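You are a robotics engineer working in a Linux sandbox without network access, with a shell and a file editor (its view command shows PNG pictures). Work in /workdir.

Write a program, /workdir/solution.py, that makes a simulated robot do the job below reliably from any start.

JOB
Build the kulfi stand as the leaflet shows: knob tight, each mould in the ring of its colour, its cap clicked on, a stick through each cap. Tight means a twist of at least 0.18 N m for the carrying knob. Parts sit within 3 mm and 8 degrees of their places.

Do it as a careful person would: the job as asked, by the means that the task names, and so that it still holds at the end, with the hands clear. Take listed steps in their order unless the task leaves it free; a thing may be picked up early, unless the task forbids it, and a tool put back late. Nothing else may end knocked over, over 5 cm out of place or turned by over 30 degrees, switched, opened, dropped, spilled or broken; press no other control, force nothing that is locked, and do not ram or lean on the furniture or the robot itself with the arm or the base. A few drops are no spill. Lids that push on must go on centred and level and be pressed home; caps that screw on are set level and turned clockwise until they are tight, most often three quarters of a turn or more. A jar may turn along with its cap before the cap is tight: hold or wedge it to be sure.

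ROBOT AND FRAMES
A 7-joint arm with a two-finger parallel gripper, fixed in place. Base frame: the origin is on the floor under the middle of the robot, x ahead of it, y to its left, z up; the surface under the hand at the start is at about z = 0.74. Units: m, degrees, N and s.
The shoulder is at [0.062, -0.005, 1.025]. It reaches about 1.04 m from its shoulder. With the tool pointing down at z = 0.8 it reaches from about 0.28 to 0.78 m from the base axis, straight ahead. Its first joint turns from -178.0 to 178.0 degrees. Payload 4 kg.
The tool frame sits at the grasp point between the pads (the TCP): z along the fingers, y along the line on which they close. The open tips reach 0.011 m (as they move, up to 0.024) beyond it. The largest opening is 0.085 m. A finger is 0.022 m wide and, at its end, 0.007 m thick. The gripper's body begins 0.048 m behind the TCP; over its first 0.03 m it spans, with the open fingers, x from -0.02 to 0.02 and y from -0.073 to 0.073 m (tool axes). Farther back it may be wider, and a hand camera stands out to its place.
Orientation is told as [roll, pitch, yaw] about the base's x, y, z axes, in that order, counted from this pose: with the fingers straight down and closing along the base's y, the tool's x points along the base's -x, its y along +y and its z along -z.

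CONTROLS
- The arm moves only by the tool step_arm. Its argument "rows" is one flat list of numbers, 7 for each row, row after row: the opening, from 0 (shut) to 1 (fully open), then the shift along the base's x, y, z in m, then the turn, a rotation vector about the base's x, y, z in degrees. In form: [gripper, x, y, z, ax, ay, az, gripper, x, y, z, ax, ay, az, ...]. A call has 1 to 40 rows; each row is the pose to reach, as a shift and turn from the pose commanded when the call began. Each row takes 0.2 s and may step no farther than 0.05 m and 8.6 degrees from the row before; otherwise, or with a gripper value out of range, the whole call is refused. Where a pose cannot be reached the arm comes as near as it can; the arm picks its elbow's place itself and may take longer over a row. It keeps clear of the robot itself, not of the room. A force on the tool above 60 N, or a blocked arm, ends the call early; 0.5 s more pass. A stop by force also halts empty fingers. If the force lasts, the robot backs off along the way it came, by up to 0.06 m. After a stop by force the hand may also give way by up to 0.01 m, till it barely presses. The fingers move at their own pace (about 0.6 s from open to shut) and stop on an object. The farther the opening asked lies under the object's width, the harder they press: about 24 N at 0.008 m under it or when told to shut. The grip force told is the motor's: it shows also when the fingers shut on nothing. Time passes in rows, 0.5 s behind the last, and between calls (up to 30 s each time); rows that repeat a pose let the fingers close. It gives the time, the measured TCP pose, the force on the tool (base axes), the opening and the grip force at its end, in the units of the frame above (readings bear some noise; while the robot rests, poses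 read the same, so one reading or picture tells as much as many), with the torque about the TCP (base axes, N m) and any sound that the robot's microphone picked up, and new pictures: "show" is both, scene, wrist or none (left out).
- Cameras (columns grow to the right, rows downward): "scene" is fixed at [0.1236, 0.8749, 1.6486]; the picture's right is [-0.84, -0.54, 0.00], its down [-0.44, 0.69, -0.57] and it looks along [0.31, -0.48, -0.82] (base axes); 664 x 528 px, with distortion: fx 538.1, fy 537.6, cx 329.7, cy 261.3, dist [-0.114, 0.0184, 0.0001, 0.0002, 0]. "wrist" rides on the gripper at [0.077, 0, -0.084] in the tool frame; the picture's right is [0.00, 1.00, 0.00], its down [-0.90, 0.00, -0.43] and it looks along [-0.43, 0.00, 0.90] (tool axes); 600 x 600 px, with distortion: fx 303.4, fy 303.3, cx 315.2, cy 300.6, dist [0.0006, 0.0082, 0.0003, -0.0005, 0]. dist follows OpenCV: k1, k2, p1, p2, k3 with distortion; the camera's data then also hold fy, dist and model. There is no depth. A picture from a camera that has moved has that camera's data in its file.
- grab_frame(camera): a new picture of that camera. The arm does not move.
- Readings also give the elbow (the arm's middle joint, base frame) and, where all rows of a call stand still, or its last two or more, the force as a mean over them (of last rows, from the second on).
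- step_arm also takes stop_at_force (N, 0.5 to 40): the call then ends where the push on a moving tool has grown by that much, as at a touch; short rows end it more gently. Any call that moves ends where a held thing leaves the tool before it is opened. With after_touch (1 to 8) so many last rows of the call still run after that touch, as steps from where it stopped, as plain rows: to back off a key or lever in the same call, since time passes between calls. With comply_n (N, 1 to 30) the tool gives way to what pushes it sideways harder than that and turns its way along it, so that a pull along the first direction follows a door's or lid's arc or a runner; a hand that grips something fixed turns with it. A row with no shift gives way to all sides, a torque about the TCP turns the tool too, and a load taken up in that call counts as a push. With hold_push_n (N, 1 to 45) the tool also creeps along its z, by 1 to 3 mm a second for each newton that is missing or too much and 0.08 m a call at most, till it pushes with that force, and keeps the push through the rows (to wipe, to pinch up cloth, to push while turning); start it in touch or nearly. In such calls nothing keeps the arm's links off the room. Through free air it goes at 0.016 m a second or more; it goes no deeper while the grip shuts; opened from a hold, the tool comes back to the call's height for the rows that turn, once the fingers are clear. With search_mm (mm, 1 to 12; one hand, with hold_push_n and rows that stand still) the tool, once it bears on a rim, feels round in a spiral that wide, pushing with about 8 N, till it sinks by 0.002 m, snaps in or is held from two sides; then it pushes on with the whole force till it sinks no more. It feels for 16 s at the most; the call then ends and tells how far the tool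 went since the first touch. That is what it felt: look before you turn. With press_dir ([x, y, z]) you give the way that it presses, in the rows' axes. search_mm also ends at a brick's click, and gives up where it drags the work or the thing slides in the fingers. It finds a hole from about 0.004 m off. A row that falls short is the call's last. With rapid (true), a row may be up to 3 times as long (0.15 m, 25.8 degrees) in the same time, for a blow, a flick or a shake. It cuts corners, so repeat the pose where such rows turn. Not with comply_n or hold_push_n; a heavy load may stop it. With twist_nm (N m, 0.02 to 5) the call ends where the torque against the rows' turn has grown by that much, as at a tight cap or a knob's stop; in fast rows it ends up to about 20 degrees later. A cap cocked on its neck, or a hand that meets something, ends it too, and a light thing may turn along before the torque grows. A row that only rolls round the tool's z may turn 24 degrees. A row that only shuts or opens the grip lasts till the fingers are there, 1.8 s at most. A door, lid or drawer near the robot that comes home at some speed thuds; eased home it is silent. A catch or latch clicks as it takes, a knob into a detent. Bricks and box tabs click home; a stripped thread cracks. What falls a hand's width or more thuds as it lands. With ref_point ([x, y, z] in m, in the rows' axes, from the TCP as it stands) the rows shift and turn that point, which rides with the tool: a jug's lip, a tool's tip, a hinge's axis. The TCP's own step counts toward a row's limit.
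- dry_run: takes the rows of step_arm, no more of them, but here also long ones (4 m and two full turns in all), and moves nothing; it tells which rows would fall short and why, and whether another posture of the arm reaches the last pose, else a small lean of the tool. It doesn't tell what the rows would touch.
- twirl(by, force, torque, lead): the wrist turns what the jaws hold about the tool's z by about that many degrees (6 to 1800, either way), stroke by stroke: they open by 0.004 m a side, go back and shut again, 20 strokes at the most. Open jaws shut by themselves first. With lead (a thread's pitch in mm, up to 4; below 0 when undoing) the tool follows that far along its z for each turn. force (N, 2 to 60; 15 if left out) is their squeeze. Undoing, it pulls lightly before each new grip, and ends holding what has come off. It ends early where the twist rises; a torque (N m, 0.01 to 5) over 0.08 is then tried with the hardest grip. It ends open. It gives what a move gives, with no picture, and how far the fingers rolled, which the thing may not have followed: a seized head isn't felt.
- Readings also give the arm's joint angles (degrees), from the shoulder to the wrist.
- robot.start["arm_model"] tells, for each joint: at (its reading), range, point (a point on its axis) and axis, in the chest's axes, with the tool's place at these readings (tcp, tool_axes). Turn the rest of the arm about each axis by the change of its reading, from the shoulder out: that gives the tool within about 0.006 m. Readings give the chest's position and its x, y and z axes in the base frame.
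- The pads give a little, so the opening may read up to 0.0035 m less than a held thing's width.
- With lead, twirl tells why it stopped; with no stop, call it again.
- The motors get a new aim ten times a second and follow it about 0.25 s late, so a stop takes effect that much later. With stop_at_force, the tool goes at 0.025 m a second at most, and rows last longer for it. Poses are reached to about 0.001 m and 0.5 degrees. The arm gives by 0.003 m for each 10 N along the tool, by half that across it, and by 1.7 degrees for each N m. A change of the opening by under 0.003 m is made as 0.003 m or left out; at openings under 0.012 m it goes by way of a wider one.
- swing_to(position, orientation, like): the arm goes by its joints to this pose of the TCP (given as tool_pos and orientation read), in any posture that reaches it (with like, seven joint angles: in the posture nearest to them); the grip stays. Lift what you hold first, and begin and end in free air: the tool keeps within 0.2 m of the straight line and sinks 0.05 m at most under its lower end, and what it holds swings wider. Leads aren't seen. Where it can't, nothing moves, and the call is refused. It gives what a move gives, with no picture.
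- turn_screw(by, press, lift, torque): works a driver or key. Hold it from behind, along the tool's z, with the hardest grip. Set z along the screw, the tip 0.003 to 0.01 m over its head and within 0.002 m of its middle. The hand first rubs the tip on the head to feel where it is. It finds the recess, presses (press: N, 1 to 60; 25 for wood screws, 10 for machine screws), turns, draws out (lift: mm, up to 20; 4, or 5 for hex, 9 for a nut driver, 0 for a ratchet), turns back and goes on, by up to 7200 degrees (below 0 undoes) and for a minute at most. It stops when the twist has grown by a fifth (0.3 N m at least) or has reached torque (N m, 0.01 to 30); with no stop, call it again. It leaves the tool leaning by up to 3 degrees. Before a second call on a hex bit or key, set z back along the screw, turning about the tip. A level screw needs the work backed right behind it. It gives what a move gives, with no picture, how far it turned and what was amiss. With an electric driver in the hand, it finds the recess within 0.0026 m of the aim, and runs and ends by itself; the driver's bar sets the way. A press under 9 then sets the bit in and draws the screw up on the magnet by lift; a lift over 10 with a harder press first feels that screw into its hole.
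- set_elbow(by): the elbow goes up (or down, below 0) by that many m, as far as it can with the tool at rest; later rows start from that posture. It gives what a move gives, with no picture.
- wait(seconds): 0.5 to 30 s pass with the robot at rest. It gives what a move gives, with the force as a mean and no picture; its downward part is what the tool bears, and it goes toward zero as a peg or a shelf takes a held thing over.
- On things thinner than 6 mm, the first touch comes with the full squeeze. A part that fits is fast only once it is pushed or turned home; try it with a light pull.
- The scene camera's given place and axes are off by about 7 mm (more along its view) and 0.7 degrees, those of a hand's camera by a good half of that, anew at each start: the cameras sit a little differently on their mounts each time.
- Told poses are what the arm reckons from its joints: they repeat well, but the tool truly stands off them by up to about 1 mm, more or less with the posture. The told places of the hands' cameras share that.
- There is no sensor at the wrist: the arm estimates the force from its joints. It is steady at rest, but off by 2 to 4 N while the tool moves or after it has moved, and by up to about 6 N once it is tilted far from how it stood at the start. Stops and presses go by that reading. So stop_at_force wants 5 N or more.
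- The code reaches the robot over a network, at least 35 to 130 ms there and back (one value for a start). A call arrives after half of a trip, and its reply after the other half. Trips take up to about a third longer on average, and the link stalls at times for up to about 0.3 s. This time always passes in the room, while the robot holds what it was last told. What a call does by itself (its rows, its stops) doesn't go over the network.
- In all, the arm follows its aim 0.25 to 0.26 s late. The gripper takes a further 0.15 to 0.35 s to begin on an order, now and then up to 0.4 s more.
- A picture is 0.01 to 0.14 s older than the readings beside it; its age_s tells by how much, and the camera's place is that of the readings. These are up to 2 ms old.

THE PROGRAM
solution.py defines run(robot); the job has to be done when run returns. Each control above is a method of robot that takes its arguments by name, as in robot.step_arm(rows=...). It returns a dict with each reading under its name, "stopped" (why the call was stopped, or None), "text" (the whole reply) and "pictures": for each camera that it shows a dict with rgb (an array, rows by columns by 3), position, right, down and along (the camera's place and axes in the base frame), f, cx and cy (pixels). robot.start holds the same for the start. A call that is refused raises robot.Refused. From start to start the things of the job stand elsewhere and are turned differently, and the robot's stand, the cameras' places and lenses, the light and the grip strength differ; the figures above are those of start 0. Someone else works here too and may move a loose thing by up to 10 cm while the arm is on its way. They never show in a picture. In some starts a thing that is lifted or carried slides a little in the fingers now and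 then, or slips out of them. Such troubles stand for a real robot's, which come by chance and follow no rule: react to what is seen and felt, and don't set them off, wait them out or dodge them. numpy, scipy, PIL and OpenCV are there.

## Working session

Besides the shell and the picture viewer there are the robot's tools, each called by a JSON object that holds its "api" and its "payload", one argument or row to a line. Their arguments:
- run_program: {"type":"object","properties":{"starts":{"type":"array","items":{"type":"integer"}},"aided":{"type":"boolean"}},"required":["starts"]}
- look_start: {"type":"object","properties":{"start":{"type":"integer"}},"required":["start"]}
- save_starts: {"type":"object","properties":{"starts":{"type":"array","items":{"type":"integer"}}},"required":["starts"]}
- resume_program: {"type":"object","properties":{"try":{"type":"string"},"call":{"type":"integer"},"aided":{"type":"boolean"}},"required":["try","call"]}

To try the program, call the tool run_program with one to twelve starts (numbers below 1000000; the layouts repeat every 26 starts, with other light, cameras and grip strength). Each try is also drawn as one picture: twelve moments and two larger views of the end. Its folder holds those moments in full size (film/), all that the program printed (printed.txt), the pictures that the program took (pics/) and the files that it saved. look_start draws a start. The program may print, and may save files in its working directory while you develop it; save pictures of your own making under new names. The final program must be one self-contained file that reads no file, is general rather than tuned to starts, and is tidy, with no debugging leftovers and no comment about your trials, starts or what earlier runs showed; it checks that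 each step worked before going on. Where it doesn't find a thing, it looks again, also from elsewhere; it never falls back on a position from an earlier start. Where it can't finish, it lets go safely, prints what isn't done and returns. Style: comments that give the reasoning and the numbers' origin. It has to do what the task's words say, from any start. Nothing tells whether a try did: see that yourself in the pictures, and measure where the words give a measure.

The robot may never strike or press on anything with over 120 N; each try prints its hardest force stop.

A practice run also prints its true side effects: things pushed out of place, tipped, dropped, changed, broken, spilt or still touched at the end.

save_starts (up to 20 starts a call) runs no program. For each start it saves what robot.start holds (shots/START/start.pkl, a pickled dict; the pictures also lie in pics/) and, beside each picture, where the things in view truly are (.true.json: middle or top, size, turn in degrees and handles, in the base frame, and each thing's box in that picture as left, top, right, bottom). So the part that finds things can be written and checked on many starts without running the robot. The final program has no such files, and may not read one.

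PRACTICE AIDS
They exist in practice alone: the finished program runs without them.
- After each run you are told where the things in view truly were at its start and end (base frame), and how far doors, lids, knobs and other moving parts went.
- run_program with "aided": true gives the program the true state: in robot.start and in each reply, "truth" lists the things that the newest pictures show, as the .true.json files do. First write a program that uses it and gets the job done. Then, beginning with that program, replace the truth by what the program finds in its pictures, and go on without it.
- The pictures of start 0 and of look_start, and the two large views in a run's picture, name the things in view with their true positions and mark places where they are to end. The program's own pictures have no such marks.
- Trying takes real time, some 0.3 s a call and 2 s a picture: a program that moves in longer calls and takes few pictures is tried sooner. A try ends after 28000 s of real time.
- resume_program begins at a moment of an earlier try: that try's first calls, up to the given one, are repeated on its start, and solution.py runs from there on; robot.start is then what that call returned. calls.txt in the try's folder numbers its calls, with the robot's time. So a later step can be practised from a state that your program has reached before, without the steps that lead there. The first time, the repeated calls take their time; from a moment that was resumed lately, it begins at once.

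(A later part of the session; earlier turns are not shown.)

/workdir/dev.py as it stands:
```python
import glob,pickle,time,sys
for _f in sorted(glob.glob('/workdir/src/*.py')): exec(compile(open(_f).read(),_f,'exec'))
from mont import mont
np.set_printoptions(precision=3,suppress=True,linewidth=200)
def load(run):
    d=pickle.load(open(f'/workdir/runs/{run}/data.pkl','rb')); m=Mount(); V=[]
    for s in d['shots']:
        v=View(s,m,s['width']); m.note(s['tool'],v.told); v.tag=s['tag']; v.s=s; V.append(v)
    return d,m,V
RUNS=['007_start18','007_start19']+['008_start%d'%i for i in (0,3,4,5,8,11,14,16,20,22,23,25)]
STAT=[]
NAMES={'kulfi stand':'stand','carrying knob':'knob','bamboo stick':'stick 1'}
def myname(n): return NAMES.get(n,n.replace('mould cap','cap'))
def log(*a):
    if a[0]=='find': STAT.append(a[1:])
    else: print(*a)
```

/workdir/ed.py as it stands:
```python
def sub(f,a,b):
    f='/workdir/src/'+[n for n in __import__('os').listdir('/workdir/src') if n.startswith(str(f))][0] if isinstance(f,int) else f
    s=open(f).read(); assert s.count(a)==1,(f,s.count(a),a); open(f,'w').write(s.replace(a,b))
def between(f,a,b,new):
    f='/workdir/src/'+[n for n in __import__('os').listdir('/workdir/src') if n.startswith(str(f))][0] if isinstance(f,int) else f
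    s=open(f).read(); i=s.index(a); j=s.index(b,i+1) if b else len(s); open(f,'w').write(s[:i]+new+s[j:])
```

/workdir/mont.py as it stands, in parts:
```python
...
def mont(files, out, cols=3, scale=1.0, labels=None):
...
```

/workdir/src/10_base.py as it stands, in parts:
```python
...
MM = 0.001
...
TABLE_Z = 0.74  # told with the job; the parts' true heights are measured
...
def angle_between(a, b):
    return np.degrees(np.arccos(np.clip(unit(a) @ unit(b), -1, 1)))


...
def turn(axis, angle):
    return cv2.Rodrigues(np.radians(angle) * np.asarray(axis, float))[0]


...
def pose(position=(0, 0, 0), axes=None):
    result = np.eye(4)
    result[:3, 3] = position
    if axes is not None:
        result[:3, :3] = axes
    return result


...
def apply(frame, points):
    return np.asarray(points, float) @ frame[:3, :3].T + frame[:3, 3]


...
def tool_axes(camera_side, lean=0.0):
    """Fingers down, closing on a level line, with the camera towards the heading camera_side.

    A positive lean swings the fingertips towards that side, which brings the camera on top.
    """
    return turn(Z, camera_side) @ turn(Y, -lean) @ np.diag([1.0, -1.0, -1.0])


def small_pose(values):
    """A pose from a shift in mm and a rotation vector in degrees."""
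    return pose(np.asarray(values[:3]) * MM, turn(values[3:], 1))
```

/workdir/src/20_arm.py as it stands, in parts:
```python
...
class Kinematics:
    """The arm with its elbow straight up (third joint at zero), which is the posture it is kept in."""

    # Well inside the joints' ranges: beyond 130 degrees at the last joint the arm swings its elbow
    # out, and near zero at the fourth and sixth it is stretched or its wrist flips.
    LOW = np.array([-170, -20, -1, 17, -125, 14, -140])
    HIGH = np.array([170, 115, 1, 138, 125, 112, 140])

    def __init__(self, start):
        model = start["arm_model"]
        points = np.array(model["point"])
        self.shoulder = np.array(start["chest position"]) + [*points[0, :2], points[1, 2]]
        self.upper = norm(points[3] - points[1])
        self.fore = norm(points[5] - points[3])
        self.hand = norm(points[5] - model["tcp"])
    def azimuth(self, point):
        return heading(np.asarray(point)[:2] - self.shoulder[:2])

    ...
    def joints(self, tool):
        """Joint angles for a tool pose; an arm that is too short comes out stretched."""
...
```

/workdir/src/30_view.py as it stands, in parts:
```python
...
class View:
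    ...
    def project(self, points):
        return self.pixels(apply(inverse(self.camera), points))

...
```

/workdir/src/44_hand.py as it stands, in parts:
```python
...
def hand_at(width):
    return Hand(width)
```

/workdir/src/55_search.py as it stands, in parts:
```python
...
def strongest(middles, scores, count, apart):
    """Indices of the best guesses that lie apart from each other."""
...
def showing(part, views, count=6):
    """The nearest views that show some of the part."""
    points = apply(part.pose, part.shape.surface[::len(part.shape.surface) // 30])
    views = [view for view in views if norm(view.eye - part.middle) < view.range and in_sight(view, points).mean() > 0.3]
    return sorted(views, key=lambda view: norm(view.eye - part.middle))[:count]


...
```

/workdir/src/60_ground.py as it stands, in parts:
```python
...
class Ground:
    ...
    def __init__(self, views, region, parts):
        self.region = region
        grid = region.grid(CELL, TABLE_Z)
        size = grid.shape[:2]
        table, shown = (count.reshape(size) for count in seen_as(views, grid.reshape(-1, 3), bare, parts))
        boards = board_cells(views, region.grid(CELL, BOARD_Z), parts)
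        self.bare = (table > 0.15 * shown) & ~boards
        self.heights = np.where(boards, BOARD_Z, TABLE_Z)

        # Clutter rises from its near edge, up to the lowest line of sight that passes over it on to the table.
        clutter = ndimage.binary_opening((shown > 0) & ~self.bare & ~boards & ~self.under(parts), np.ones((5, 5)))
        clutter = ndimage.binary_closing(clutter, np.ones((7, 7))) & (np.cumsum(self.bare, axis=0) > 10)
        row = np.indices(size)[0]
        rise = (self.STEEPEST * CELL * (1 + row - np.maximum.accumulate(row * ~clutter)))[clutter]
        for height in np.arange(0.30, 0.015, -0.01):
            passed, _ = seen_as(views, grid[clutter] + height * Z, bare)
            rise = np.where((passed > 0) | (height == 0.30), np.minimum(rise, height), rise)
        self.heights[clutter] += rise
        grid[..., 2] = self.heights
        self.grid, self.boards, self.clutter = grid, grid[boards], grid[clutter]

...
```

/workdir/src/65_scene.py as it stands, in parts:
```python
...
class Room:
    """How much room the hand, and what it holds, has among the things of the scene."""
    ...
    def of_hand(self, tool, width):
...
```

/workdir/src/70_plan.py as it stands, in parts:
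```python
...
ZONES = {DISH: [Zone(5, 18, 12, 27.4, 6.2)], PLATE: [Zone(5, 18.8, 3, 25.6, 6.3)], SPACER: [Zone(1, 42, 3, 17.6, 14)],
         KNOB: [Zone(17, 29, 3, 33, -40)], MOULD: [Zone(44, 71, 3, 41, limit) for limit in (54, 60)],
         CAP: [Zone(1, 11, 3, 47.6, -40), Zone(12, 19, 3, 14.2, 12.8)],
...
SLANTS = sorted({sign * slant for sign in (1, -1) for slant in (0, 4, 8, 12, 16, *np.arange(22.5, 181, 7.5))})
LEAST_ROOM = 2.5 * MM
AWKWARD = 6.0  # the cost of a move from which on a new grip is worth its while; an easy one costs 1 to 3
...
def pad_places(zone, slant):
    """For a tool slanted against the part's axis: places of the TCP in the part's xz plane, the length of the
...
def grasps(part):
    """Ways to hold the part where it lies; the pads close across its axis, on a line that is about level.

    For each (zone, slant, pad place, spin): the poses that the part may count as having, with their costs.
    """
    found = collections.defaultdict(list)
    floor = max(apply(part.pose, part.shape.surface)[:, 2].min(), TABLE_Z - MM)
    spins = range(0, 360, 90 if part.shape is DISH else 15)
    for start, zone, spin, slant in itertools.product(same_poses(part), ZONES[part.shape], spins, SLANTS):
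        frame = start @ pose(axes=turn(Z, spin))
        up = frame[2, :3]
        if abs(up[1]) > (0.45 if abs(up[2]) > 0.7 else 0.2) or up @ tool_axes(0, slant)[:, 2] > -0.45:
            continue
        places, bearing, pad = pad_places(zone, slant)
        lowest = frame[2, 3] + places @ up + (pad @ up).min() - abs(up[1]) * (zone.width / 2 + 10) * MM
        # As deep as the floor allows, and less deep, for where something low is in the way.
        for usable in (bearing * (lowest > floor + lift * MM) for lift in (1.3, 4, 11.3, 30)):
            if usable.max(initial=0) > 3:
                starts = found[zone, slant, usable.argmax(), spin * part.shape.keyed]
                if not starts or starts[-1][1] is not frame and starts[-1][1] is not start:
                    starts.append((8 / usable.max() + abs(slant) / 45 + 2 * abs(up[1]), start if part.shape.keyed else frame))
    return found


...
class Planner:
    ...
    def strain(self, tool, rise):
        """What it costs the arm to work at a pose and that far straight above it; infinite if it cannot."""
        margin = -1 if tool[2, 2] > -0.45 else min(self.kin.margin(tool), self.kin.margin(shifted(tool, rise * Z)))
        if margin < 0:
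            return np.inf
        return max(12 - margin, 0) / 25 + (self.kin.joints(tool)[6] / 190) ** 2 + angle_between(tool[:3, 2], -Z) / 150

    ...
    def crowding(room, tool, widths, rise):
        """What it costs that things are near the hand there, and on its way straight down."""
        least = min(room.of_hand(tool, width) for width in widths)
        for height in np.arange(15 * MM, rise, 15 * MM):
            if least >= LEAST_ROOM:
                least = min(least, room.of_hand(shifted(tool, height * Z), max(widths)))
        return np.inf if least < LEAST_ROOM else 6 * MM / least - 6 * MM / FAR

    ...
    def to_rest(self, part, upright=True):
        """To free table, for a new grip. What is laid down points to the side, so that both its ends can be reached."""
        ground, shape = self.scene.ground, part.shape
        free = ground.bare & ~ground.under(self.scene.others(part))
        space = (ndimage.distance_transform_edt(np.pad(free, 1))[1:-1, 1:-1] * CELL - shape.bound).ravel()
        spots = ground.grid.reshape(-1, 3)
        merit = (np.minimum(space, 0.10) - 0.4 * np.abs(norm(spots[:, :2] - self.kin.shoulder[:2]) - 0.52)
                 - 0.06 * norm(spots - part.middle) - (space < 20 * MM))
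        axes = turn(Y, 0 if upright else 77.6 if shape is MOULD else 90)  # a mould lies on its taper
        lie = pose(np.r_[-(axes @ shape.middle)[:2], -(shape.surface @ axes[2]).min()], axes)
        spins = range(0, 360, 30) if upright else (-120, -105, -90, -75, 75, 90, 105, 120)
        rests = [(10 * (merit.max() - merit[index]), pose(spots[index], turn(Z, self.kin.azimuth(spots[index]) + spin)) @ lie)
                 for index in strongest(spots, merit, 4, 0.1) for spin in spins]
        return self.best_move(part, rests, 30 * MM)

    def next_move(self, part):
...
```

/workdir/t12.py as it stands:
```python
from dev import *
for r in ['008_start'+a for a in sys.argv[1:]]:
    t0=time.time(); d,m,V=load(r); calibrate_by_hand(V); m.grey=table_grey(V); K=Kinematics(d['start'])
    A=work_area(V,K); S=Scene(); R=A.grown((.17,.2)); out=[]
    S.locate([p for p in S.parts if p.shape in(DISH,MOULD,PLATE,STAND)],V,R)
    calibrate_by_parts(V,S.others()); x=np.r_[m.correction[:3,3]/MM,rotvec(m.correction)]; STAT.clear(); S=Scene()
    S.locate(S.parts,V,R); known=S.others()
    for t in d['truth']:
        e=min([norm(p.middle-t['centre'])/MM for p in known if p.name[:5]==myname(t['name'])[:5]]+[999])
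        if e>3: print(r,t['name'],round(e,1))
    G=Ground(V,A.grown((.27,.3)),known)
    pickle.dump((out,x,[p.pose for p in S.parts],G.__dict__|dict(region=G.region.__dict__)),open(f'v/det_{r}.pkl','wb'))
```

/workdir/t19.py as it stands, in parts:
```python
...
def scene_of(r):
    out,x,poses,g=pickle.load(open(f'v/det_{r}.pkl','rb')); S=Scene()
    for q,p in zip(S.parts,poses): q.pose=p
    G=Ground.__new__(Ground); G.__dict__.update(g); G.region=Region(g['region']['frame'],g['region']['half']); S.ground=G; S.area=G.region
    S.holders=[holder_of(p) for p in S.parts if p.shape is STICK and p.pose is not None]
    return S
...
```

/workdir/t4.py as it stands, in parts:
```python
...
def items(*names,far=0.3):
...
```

```bash
cd /workdir && export OMP_NUM_THREADS=1 OPENBLAS_NUM_THREADS=1; python t20.py 16 'yellow mould' 90,98 early; python - <<'EOF'
from t19 import *
ims=[]
for a,n in (('16','yellow mould'),('25','green mould')):
    d,m,V=load('008_start'+a); S=scene_of('008_start'+a); p=[p for p in S.parts if p.name==n][0]
    m.correction=small_pose(pickle.load(open(f'v/det_008_start{a}.pkl','rb'))[1])
    for k,v in enumerate(showing(p,V,2)):
        c=v.project(p.middle); s=2.2; M=np.array([[s,0,250-s*c[0]],[0,s,250-s*c[1]]]); im=cv2.warpAffine(v.rgb[...,::-1].copy(),M,(500,500),flags=cv2.INTER_CUBIC)
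        cl=S.ground.clutter.copy(); cl[:,2]=TABLE_Z
        if k==0:
          for q in v.project(cl)*s+M[:,2]:
            if np.isfinite(q).all(): cv2.circle(im,(int(q[0]),int(q[1])),1,(255,0,255),-1)
        ims.append(im)
mont(ims,'v/a.png',4,0.8)
S=scene_of('008_start8'); K=Kinematics(pickle.load(open(f'shots/8/start.pkl','rb'))); P=Planner(S,K); p=S.parts[4]
R=Room(S,[p],p)
for (zone,slant,place,spin),starts in grasps(p).items():
    if slant==-90:
        tool=pose(pad_places(zone,slant)[0][place],tool_axes(0,slant))
        for c,s in starts: print(c,P.strain(s@tool,.045),[R.of_hand(s@tool,w) for w in (.035,.047)],P.crowding(R,s@tool,(.035,.047),.06))
print(P.to_rest(p,False).cost)
EOF
```

```text
yellow mould 78 r 0.73 axis 63.21293964246178
   -97.5 [11.  0. 67.] lean 20 q [  72.   34.  -20.   68. -105.] things -2@3 floor 3.0,4@2
   -90.0 [13.  0. 70.] lean 12 q [  76.   22.  -12.   77. -112.] things -1@3 floor 3.0,4@2
   90.0 [-13.   0.  70.] lean 12 q [ 76.  22. -12.  77.  68.] things -1@2 floor 3.0,4@3
   97.5 [-11.   0.  67.] lean 20 q [ 72.  34. -20.  68.  75.] things -2@2 floor 3.0,4@3
2.754385655128929 0.03261488109869267 [np.float64(0.02), np.float64(0.02)] 0.0
2.7989182444790606 0.023214118110282112 [np.float64(0.02), np.float64(0.02)] 0.0
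inf
```

View /workdir/v/a.png

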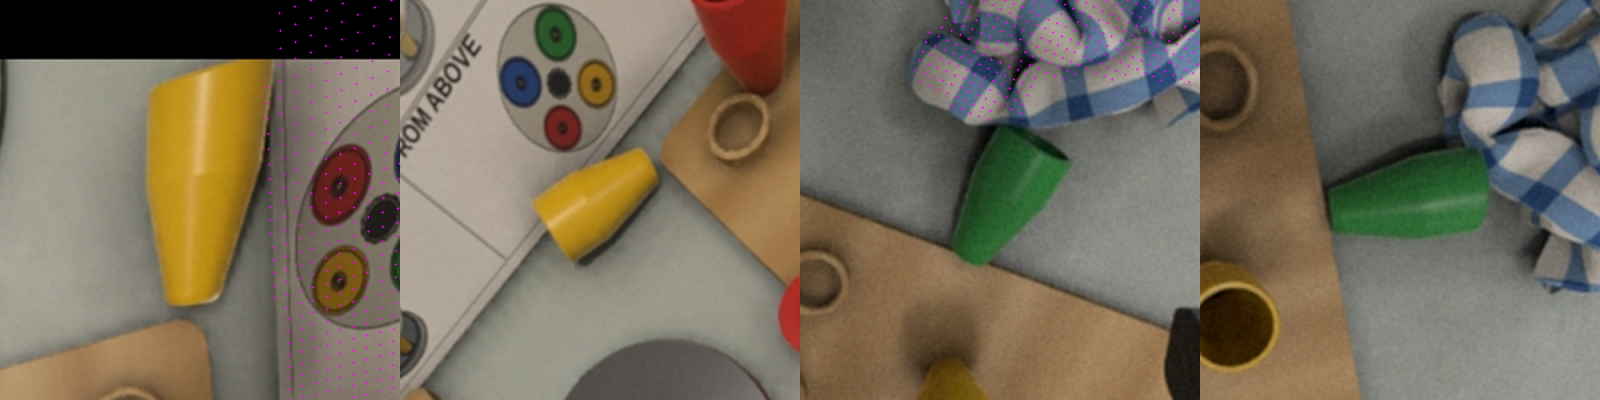

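```bash
cd /workdir && python - <<'EOF'
from ed import *
sub(70,"MOULD: [Zone(44, 71, 3, 41, limit) for limit in (54, 60)],","\n         MOULD: [Zone(44, 71, 3, 41, 54), Zone(44, 71, 3, 41, 60), Zone(44, 53, 3, 41, 0)],")
sub(70,"-40)], \n","-40)],\n")
sub(70,"abs(up[1]) > (0.45 if abs(up[2]) > 0.7 else 0.2)","abs(up[1]) > 0.45")
sub(70,"LEAST_ROOM = 2.5 * MM","LEAST_ROOM = 1 * MM")
sub(70,"""        rests = [(10 * (merit.max() - merit[index]), pose(spots[index], turn(Z, self.kin.azimuth(spots[index]) + spin)) @ lie)
                 for index in strongest(spots, merit, 4, 0.1) for spin in spins]
""","""        rests = [(10 * (merit.max() - merit[index]),
                  pose(spots[index], turn(Z, self.kin.azimuth(spots[index]) + spin)) @ lie @ pose(axes=turn(Z, roll)))
                 for index in strongest(spots, merit, 4, 0.1) for spin in spins for roll in (0, 180)]
""")
sub(70,"range(0, 360, 30) if upright","range(0, 180, 20) if upright")
sub(60,"(1 + row -","(row - 0.5 -")
EOF
export OMP_NUM_THREADS=1 OPENBLAS_NUM_THREADS=1; (python t12.py 16 & python t12.py 25; wait); (timeout 400 python -u t19.py 5 8 14 >/tmp/a.txt 2>&1 & timeout 400 python -u t19.py 16 23 25 >/tmp/b.txt 2>&1; wait); cat /tmp/a.txt /tmp/b.txt | grep -v dish
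```

```text
008_start16 bamboo stick 9.4
008_start5 stand r 0.64
  knob          tilt 180 r 0.73 cost 4.6 slant -120 w 33/47 tcp [13. 11.] lean 60/30 j7  127/ -37 room 20/20 REST 0.9s 0.80 0.1s
  knob          tilt  90 r 0.52 cost 3.3 slant   38 w 33/47 tcp [17. 34.] lean 52/37 j7   23/ 123 room 20/20 REST 1.5s 0.81 0.0s
  green mould   tilt   0 r 0.85 cost 3.2 slant   30 w 41/55 tcp [ 5. 78.] lean 30/30 j7   35/ 102 room 15/5  3.0s 0.95 0.1s
  yellow mould  tilt  79 r 0.55 cost 3.7 slant   30 w 41/55 tcp [ 5. 84.] lean 50/30 j7  -10/  88 room 7/11  10.4s 0.96 0.2s
  yellow cap    tilt  22 r 0.77 cost 2.9 slant   30 w 48/62 tcp [ 7. 24.] lean 15/30 j7  -27/ 127 room 20/20 REST 3.0s 0.81 0.0s
008_start8 stand r 0.60
  knob          tilt  91 r 0.41 cost 2.9 slant  -90 w 33/47 tcp [13. 23.] lean  1/ 0 j7   24/ -61 room 20/20 REST 0.5s 0.80 0.0s
  knob          tilt  90 r 0.50 cost 3.4 slant  -45 w 33/47 tcp [15. 34.] lean 47/45 j7 -128/  -9 room 20/20 REST 1.0s 0.87 0.1s
008_start14 stand r 0.63
  green mould   tilt  77 r 0.87 cost 5.3 slant  112 w 41/55 tcp [ 9. 69.] lean 36/35 j7   25/ 131 room 9/20 REST 0.8s 0.84 0.1s
  green mould   tilt  78 r 0.52 cost 3.1 slant   30 w 41/55 tcp [ 4. 84.] lean 48/30 j7   38/ 113 room 11/11  6.5s 0.97 0.1s
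008_start16 stand r 0.64
   knob NONE 180.0 1.1470565795898438
  yellow mould  tilt  78 r 0.73 cost 3.7 slant   75 w 41/55 tcp [17. 70.] lean 15/ 3 j7   48/  68 room 7/20 REST 2.1s 0.95 0.1s
  yellow cap    tilt  18 r 0.71 cost 3.6 slant   23 w 14/28 tcp [ 2. 39.] lean  5/23 j7   -7/ -47 room 20/5  0.5s 0.95 0.1s
008_start23 stand r 0.64
   knob NONE 180.0 0.8210155963897705
  green mould   tilt  77 r 0.75 cost 3.1 slant   90 w 41/55 tcp [13. 64.] lean 13/12 j7   11/  96 room 20/20 REST 0.7s 0.86 0.1s
008_start25 stand r 0.64
   knob NONE 180.0 0.8283154964447021
  green mould   tilt  78 r 0.71 cost 4.4 slant  -60 w 41/55 tcp [14. 55.] lean 23/60 j7  135/  -2 room 13/20 REST 4.0s 0.82 0.1s
  yellow cap    tilt  11 r 0.81 cost 2.6 slant   30 w 48/62 tcp [ 6. 24.] lean 19/30 j7    1/ 126 room 20/20 REST 2.5s 0.80 0.0s
```

```bash
cd /workdir && export OMP_NUM_THREADS=1 OPENBLAS_NUM_THREADS=1; python - <<'EOF'
from t19 import *
S=scene_of('008_start16'); K=Kinematics(pickle.load(open(f'shots/16/start.pkl','rb'))); P=Planner(S,K); p=S.parts[4]
R=Room(S,[p],p); R2=Room(S,[p])
for (zone,slant,place,spin),starts in grasps(p).items():
    if slant in(135,142.5):
        tool=pose(pad_places(zone,slant)[0][place],tool_axes(0,slant))
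        c,s=min(starts,key=lambda x:P.strain(x[1]@tool,.045)); print(slant,tool[:3,3],c,P.strain(s@tool,.045),[R.of_hand(s@tool,w) for w in (.035,.039,.047)])
        for r in (.5,.6,.7):
          G=[pose([.06+r,-.3,.74+.0163],turn(Z,K.azimuth([.06+r,-.3])+sp)@turn(Y,90)@turn(Z,roll))@tool for sp in (60,75,90,105,120) for roll in (0,180)]
          print([(K.joints(T)[3:].round().tolist()) for T in G if T[2,2]<0],R2.of_hand([T for T in G if T[2,2]<0][0],.033))
EOF
```

```text
135.0 [-0.011  0.     0.008] 3.7977705926060086 0.3031394260046505 [-0.001, np.float64(0.02), np.float64(0.02)]
[[93.0, -69.0, 48.0, 138.0], [80.0, -54.0, 60.0, 133.0], [65.0, -44.0, 73.0, 133.0], [49.0, -37.0, 87.0, 134.0], [28.0, -31.0, 104.0, 137.0]] -0.00445936667246234
[[73.0, -61.0, 52.0, 121.0], [56.0, -50.0, 67.0, 119.0], [34.0, -43.0, 86.0, 118.0], [0.0, -40.0, 109.0, 115.0], [0.0, -35.0, 117.0, 125.0]] -0.009597289484059468
[[44.0, -52.0, 60.0, 102.0], [0.0, -45.0, 89.0, 93.0], [0.0, -44.0, 99.0, 103.0], [0.0, -41.0, 108.0, 113.0], [0.0, -36.0, 116.0, 124.0]] -0.00822560130535751
135.0 [-0.011  0.     0.005] 3.9437739307156923 0.30349927416743283 [np.float64(0.02), np.float64(0.02), np.float64(0.02)]
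[[93.0, -69.0, 48.0, 138.0], [80.0, -54.0, 60.0, 134.0], [65.0, -44.0, 73.0, 133.0], [48.0, -36.0, 88.0, 134.0], [27.0, -31.0, 104.0, 136.0]] -0.004235633005597045
[[73.0, -61.0, 52.0, 121.0], [56.0, -50.0, 68.0, 119.0], [33.0, -42.0, 86.0, 118.0], [0.0, -40.0, 109.0, 115.0], [0.0, -35.0, 117.0, 126.0]] -0.008253835148812283
[[45.0, -52.0, 60.0, 103.0], [0.0, -45.0, 89.0, 93.0], [0.0, -44.0, 99.0, 103.0], [0.0, -41.0, 108.0, 113.0], [0.0, -36.0, 116.0, 124.0]] -0.008558294452623488
142.5 [-0.009  0.     0.007] 3.956366624284456 0.25042108441427446 [np.float64(-0.014988016980101618), np.float64(-0.014988016980101618), np.float64(-0.014988016980101618)]
[[93.0, -76.0, 55.0, 146.0], [78.0, -59.0, 66.0, 139.0], [62.0, -48.0, 79.0, 136.0], [42.0, -41.0, 95.0, 134.0], [0.0, -40.0, 121.0, 127.0]] -0.004439136706555618
[[73.0, -69.0, 57.0, 130.0], [55.0, -56.0, 72.0, 124.0], [27.0, -48.0, 92.0, 118.0], [0.0, -46.0, 112.0, 115.0], [0.0, -41.0, 120.0, 125.0]] -0.009775838758254354
[[46.0, -61.0, 62.0, 111.0], [0.0, -52.0, 89.0, 96.0], [0.0, -50.0, 101.0, 105.0], [0.0, -47.0, 111.0, 114.0], [0.0, -42.0, 120.0, 123.0]] -0.01210044801931261
142.5 [-0.007  0.     0.004] 4.106804459052175 0.2504218767292184 [np.float64(-0.011575026012492912), np.float64(-0.011575026012492912), np.float64(-0.011575026012492912)]
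[[93.0, -75.0, 55.0, 147.0], [78.0, -59.0, 66.0, 139.0], [61.0, -48.0, 80.0, 136.0], [41.0, -41.0, 95.0, 134.0], [0.0, -39.0, 121.0, 127.0]] -0.0029391695110801905
[[73.0, -69.0, 57.0, 131.0], [54.0, -56.0, 72.0, 124.0], [26.0, -48.0, 92.0, 118.0], [0.0, -46.0, 112.0, 116.0], [0.0, -41.0, 120.0, 125.0]] -0.009775838758254354
[[46.0, -61.0, 62.0, 111.0], [0.0, -52.0, 89.0, 97.0], [0.0, -50.0, 101.0, 105.0], [0.0, -47.0, 111.0, 114.0], [0.0, -42.0, 120.0, 124.0]] -0.01210044801931261
```

```bash
cd /workdir && export OMP_NUM_THREADS=1 OPENBLAS_NUM_THREADS=1; python - <<'EOF'
from t19 import *
S=scene_of('008_start16'); K=Kinematics(pickle.load(open(f'shots/16/start.pkl','rb'))); P=Planner(S,K); p=S.parts[4]
old=P.crowding; n=[0]
def cr(room,tool,widths,rise):
    r=old(room,tool,widths,rise); n[0]+=1
    h=hand_at(widths[0]); c=apply(tool,h.corners)[...,2].min(1)-TABLE_Z
    if n[0]%9==1 and n[0]<200: print(tool[:3,3],round(angle_between(tool[:3,2],-Z)),widths,rise,r,(c[:6]/MM).round(1))
    return r
P.crowding=cr
print(P.to_rest(p,False).cost, P.to_rest(p).cost)
EOF
```

```text
[0.324 0.446 0.77 ] 30 (0.033, 0.041) 0.03 0.0 [ 5.   5.  10.5 10.5 29.8 29.8]
[ 0.481 -0.181  0.76 ] 60 (0.035, 0.047) 0.06 inf [ 0.3  0.3  5.2  5.2 13.1 13.1]
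[ 0.488 -0.183  0.76 ] 60 (0.035, 0.039) 0.06 inf [ 0.3  0.3  5.2  5.2 13.1 13.1]
[ 0.499 -0.163  0.76 ] 60 (0.035, 0.047) 0.06 inf [ 0.3  0.3  5.2  5.2 13.1 13.1]
[ 0.488 -0.155  0.763] 60 (0.035, 0.047) 0.06 inf [ 3.3  3.3  8.2  8.2 16.1 16.1]
[ 0.495 -0.157  0.763] 60 (0.035, 0.039) 0.06 inf [ 3.3  3.3  8.2  8.2 16.1 16.1]
[ 0.474 -0.173  0.763] 60 (0.035, 0.047) 0.06 inf [ 3.3  3.3  8.2  8.2 16.1 16.1]
[ 0.479 -0.178  0.762] 53 (0.035, 0.047) 0.06 inf [ 0.2  0.2  5.4  5.4 16.4 16.4]
[ 0.485 -0.181  0.762] 53 (0.035, 0.039) 0.06 inf [ 0.2  0.2  5.4  5.4 16.4 16.4]
[ 0.499 -0.163  0.762] 52 (0.035, 0.047) 0.06 inf [ 0.2  0.2  5.4  5.4 16.4 16.4]
[ 0.5   -0.166  0.762] 53 (0.035, 0.039) 0.06 inf [ 0.2  0.2  5.4  5.4 16.4 16.4]
[ 0.488 -0.158  0.765] 52 (0.035, 0.039) 0.06 inf [ 3.2  3.2  8.4  8.4 19.4 19.4]
[ 0.494 -0.159  0.765] 52 (0.035, 0.047) 0.06 inf [ 3.2  3.2  8.4  8.4 19.4 19.4]
[ 0.482 -0.159  0.765] 52 (0.035, 0.039) 0.06 inf [ 3.2  3.2  8.4  8.4 19.4 19.4]
[0.329 0.445 0.763] 60 (0.033, 0.041) 0.03 inf [ 3.   3.   7.9  7.9 15.8 15.8]
[0.4   0.319 0.763] 60 (0.033, 0.041) 0.03 inf [ 3.   3.   7.9  7.9 15.8 15.8]
[ 0.559 -0.169  0.763] 60 (0.033, 0.041) 0.03 inf [ 3.   3.   7.9  7.9 15.8 15.8]
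[0.308 0.453 0.761] 60 (0.033, 0.041) 0.03 inf [ 1.   1.   5.9  5.9 13.8 13.8]
[0.416 0.303 0.761] 60 (0.033, 0.041) 0.03 inf [ 1.   1.   5.9  5.9 13.8 13.8]
[0.402 0.323 0.761] 60 (0.033, 0.041) 0.03 inf [ 1.   1.   5.9  5.9 13.8 13.8]
inf inf
```

```bash
cd /workdir && python - <<'EOF'
from ed import *
sub(20,"14, -140])","14, -160])"); sub(20,"112, 140])","112, 160])")
sub(20,"""    # Well inside the joints' ranges: beyond 130 degrees at the last joint the arm swings its elbow
    # out, and near zero at the fourth and sixth it is stretched or its wrist flips.""","""    # Well inside the joints' ranges. Near zero at the fourth the arm is stretched, and at the sixth its wrist flips.""")
sub(70,"(self.kin.joints(tool)[6] / 190) ** 2","(self.kin.joints(tool)[6] / 160) ** 4")
EOF
export OMP_NUM_THREADS=1 OPENBLAS_NUM_THREADS=1; (timeout 400 python -u t19.py 23 8 >/tmp/a.txt 2>&1 & timeout 400 python -u t19.py 16 25 >/tmp/b.txt 2>&1; wait); cat /tmp/a.txt /tmp/b.txt | grep knob
```

```text
  knob          tilt 180 r 0.35 cost 5.1 slant  135 w 33/47 tcp [11.  8.] lean 45/45 j7   10/-145 room 20/20 REST 1.2s 0.89 0.2s
  knob          tilt  90 r 0.50 cost 2.9 slant  -30 w 33/47 tcp [ 8. 35.] lean 60/30 j7  150/ -13 room 20/20 REST 1.6s 0.80 0.1s
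  knob          tilt  91 r 0.41 cost 4.3 slant   60 w 33/47 tcp [16. 31.] lean 34/60 j7  -36/ 147 room 20/20 REST 0.7s 0.81 0.1s
  knob          tilt 180 r 0.46 cost 5.0 slant -120 w 33/47 tcp [13. 11.] lean 60/30 j7 -151/  37 room 20/20 REST 1.3s 0.93 0.2s
  knob          tilt  90 r 0.52 cost 2.9 slant   38 w 33/47 tcp [17. 34.] lean 52/38 j7  -23/ 136 room 20/20 REST 1.6s 0.81 0.1s
  knob          tilt 180 r 0.39 cost 5.0 slant  135 w 33/47 tcp [11.  8.] lean 45/45 j7  -11/ 142 room 20/20 REST 1.0s 0.80 0.1s
  knob          tilt  90 r 0.52 cost 2.9 slant  -38 w 33/47 tcp [ 8. 34.] lean 52/38 j7 -145/ -29 room 20/20 REST 1.2s 0.80 0.0s
```

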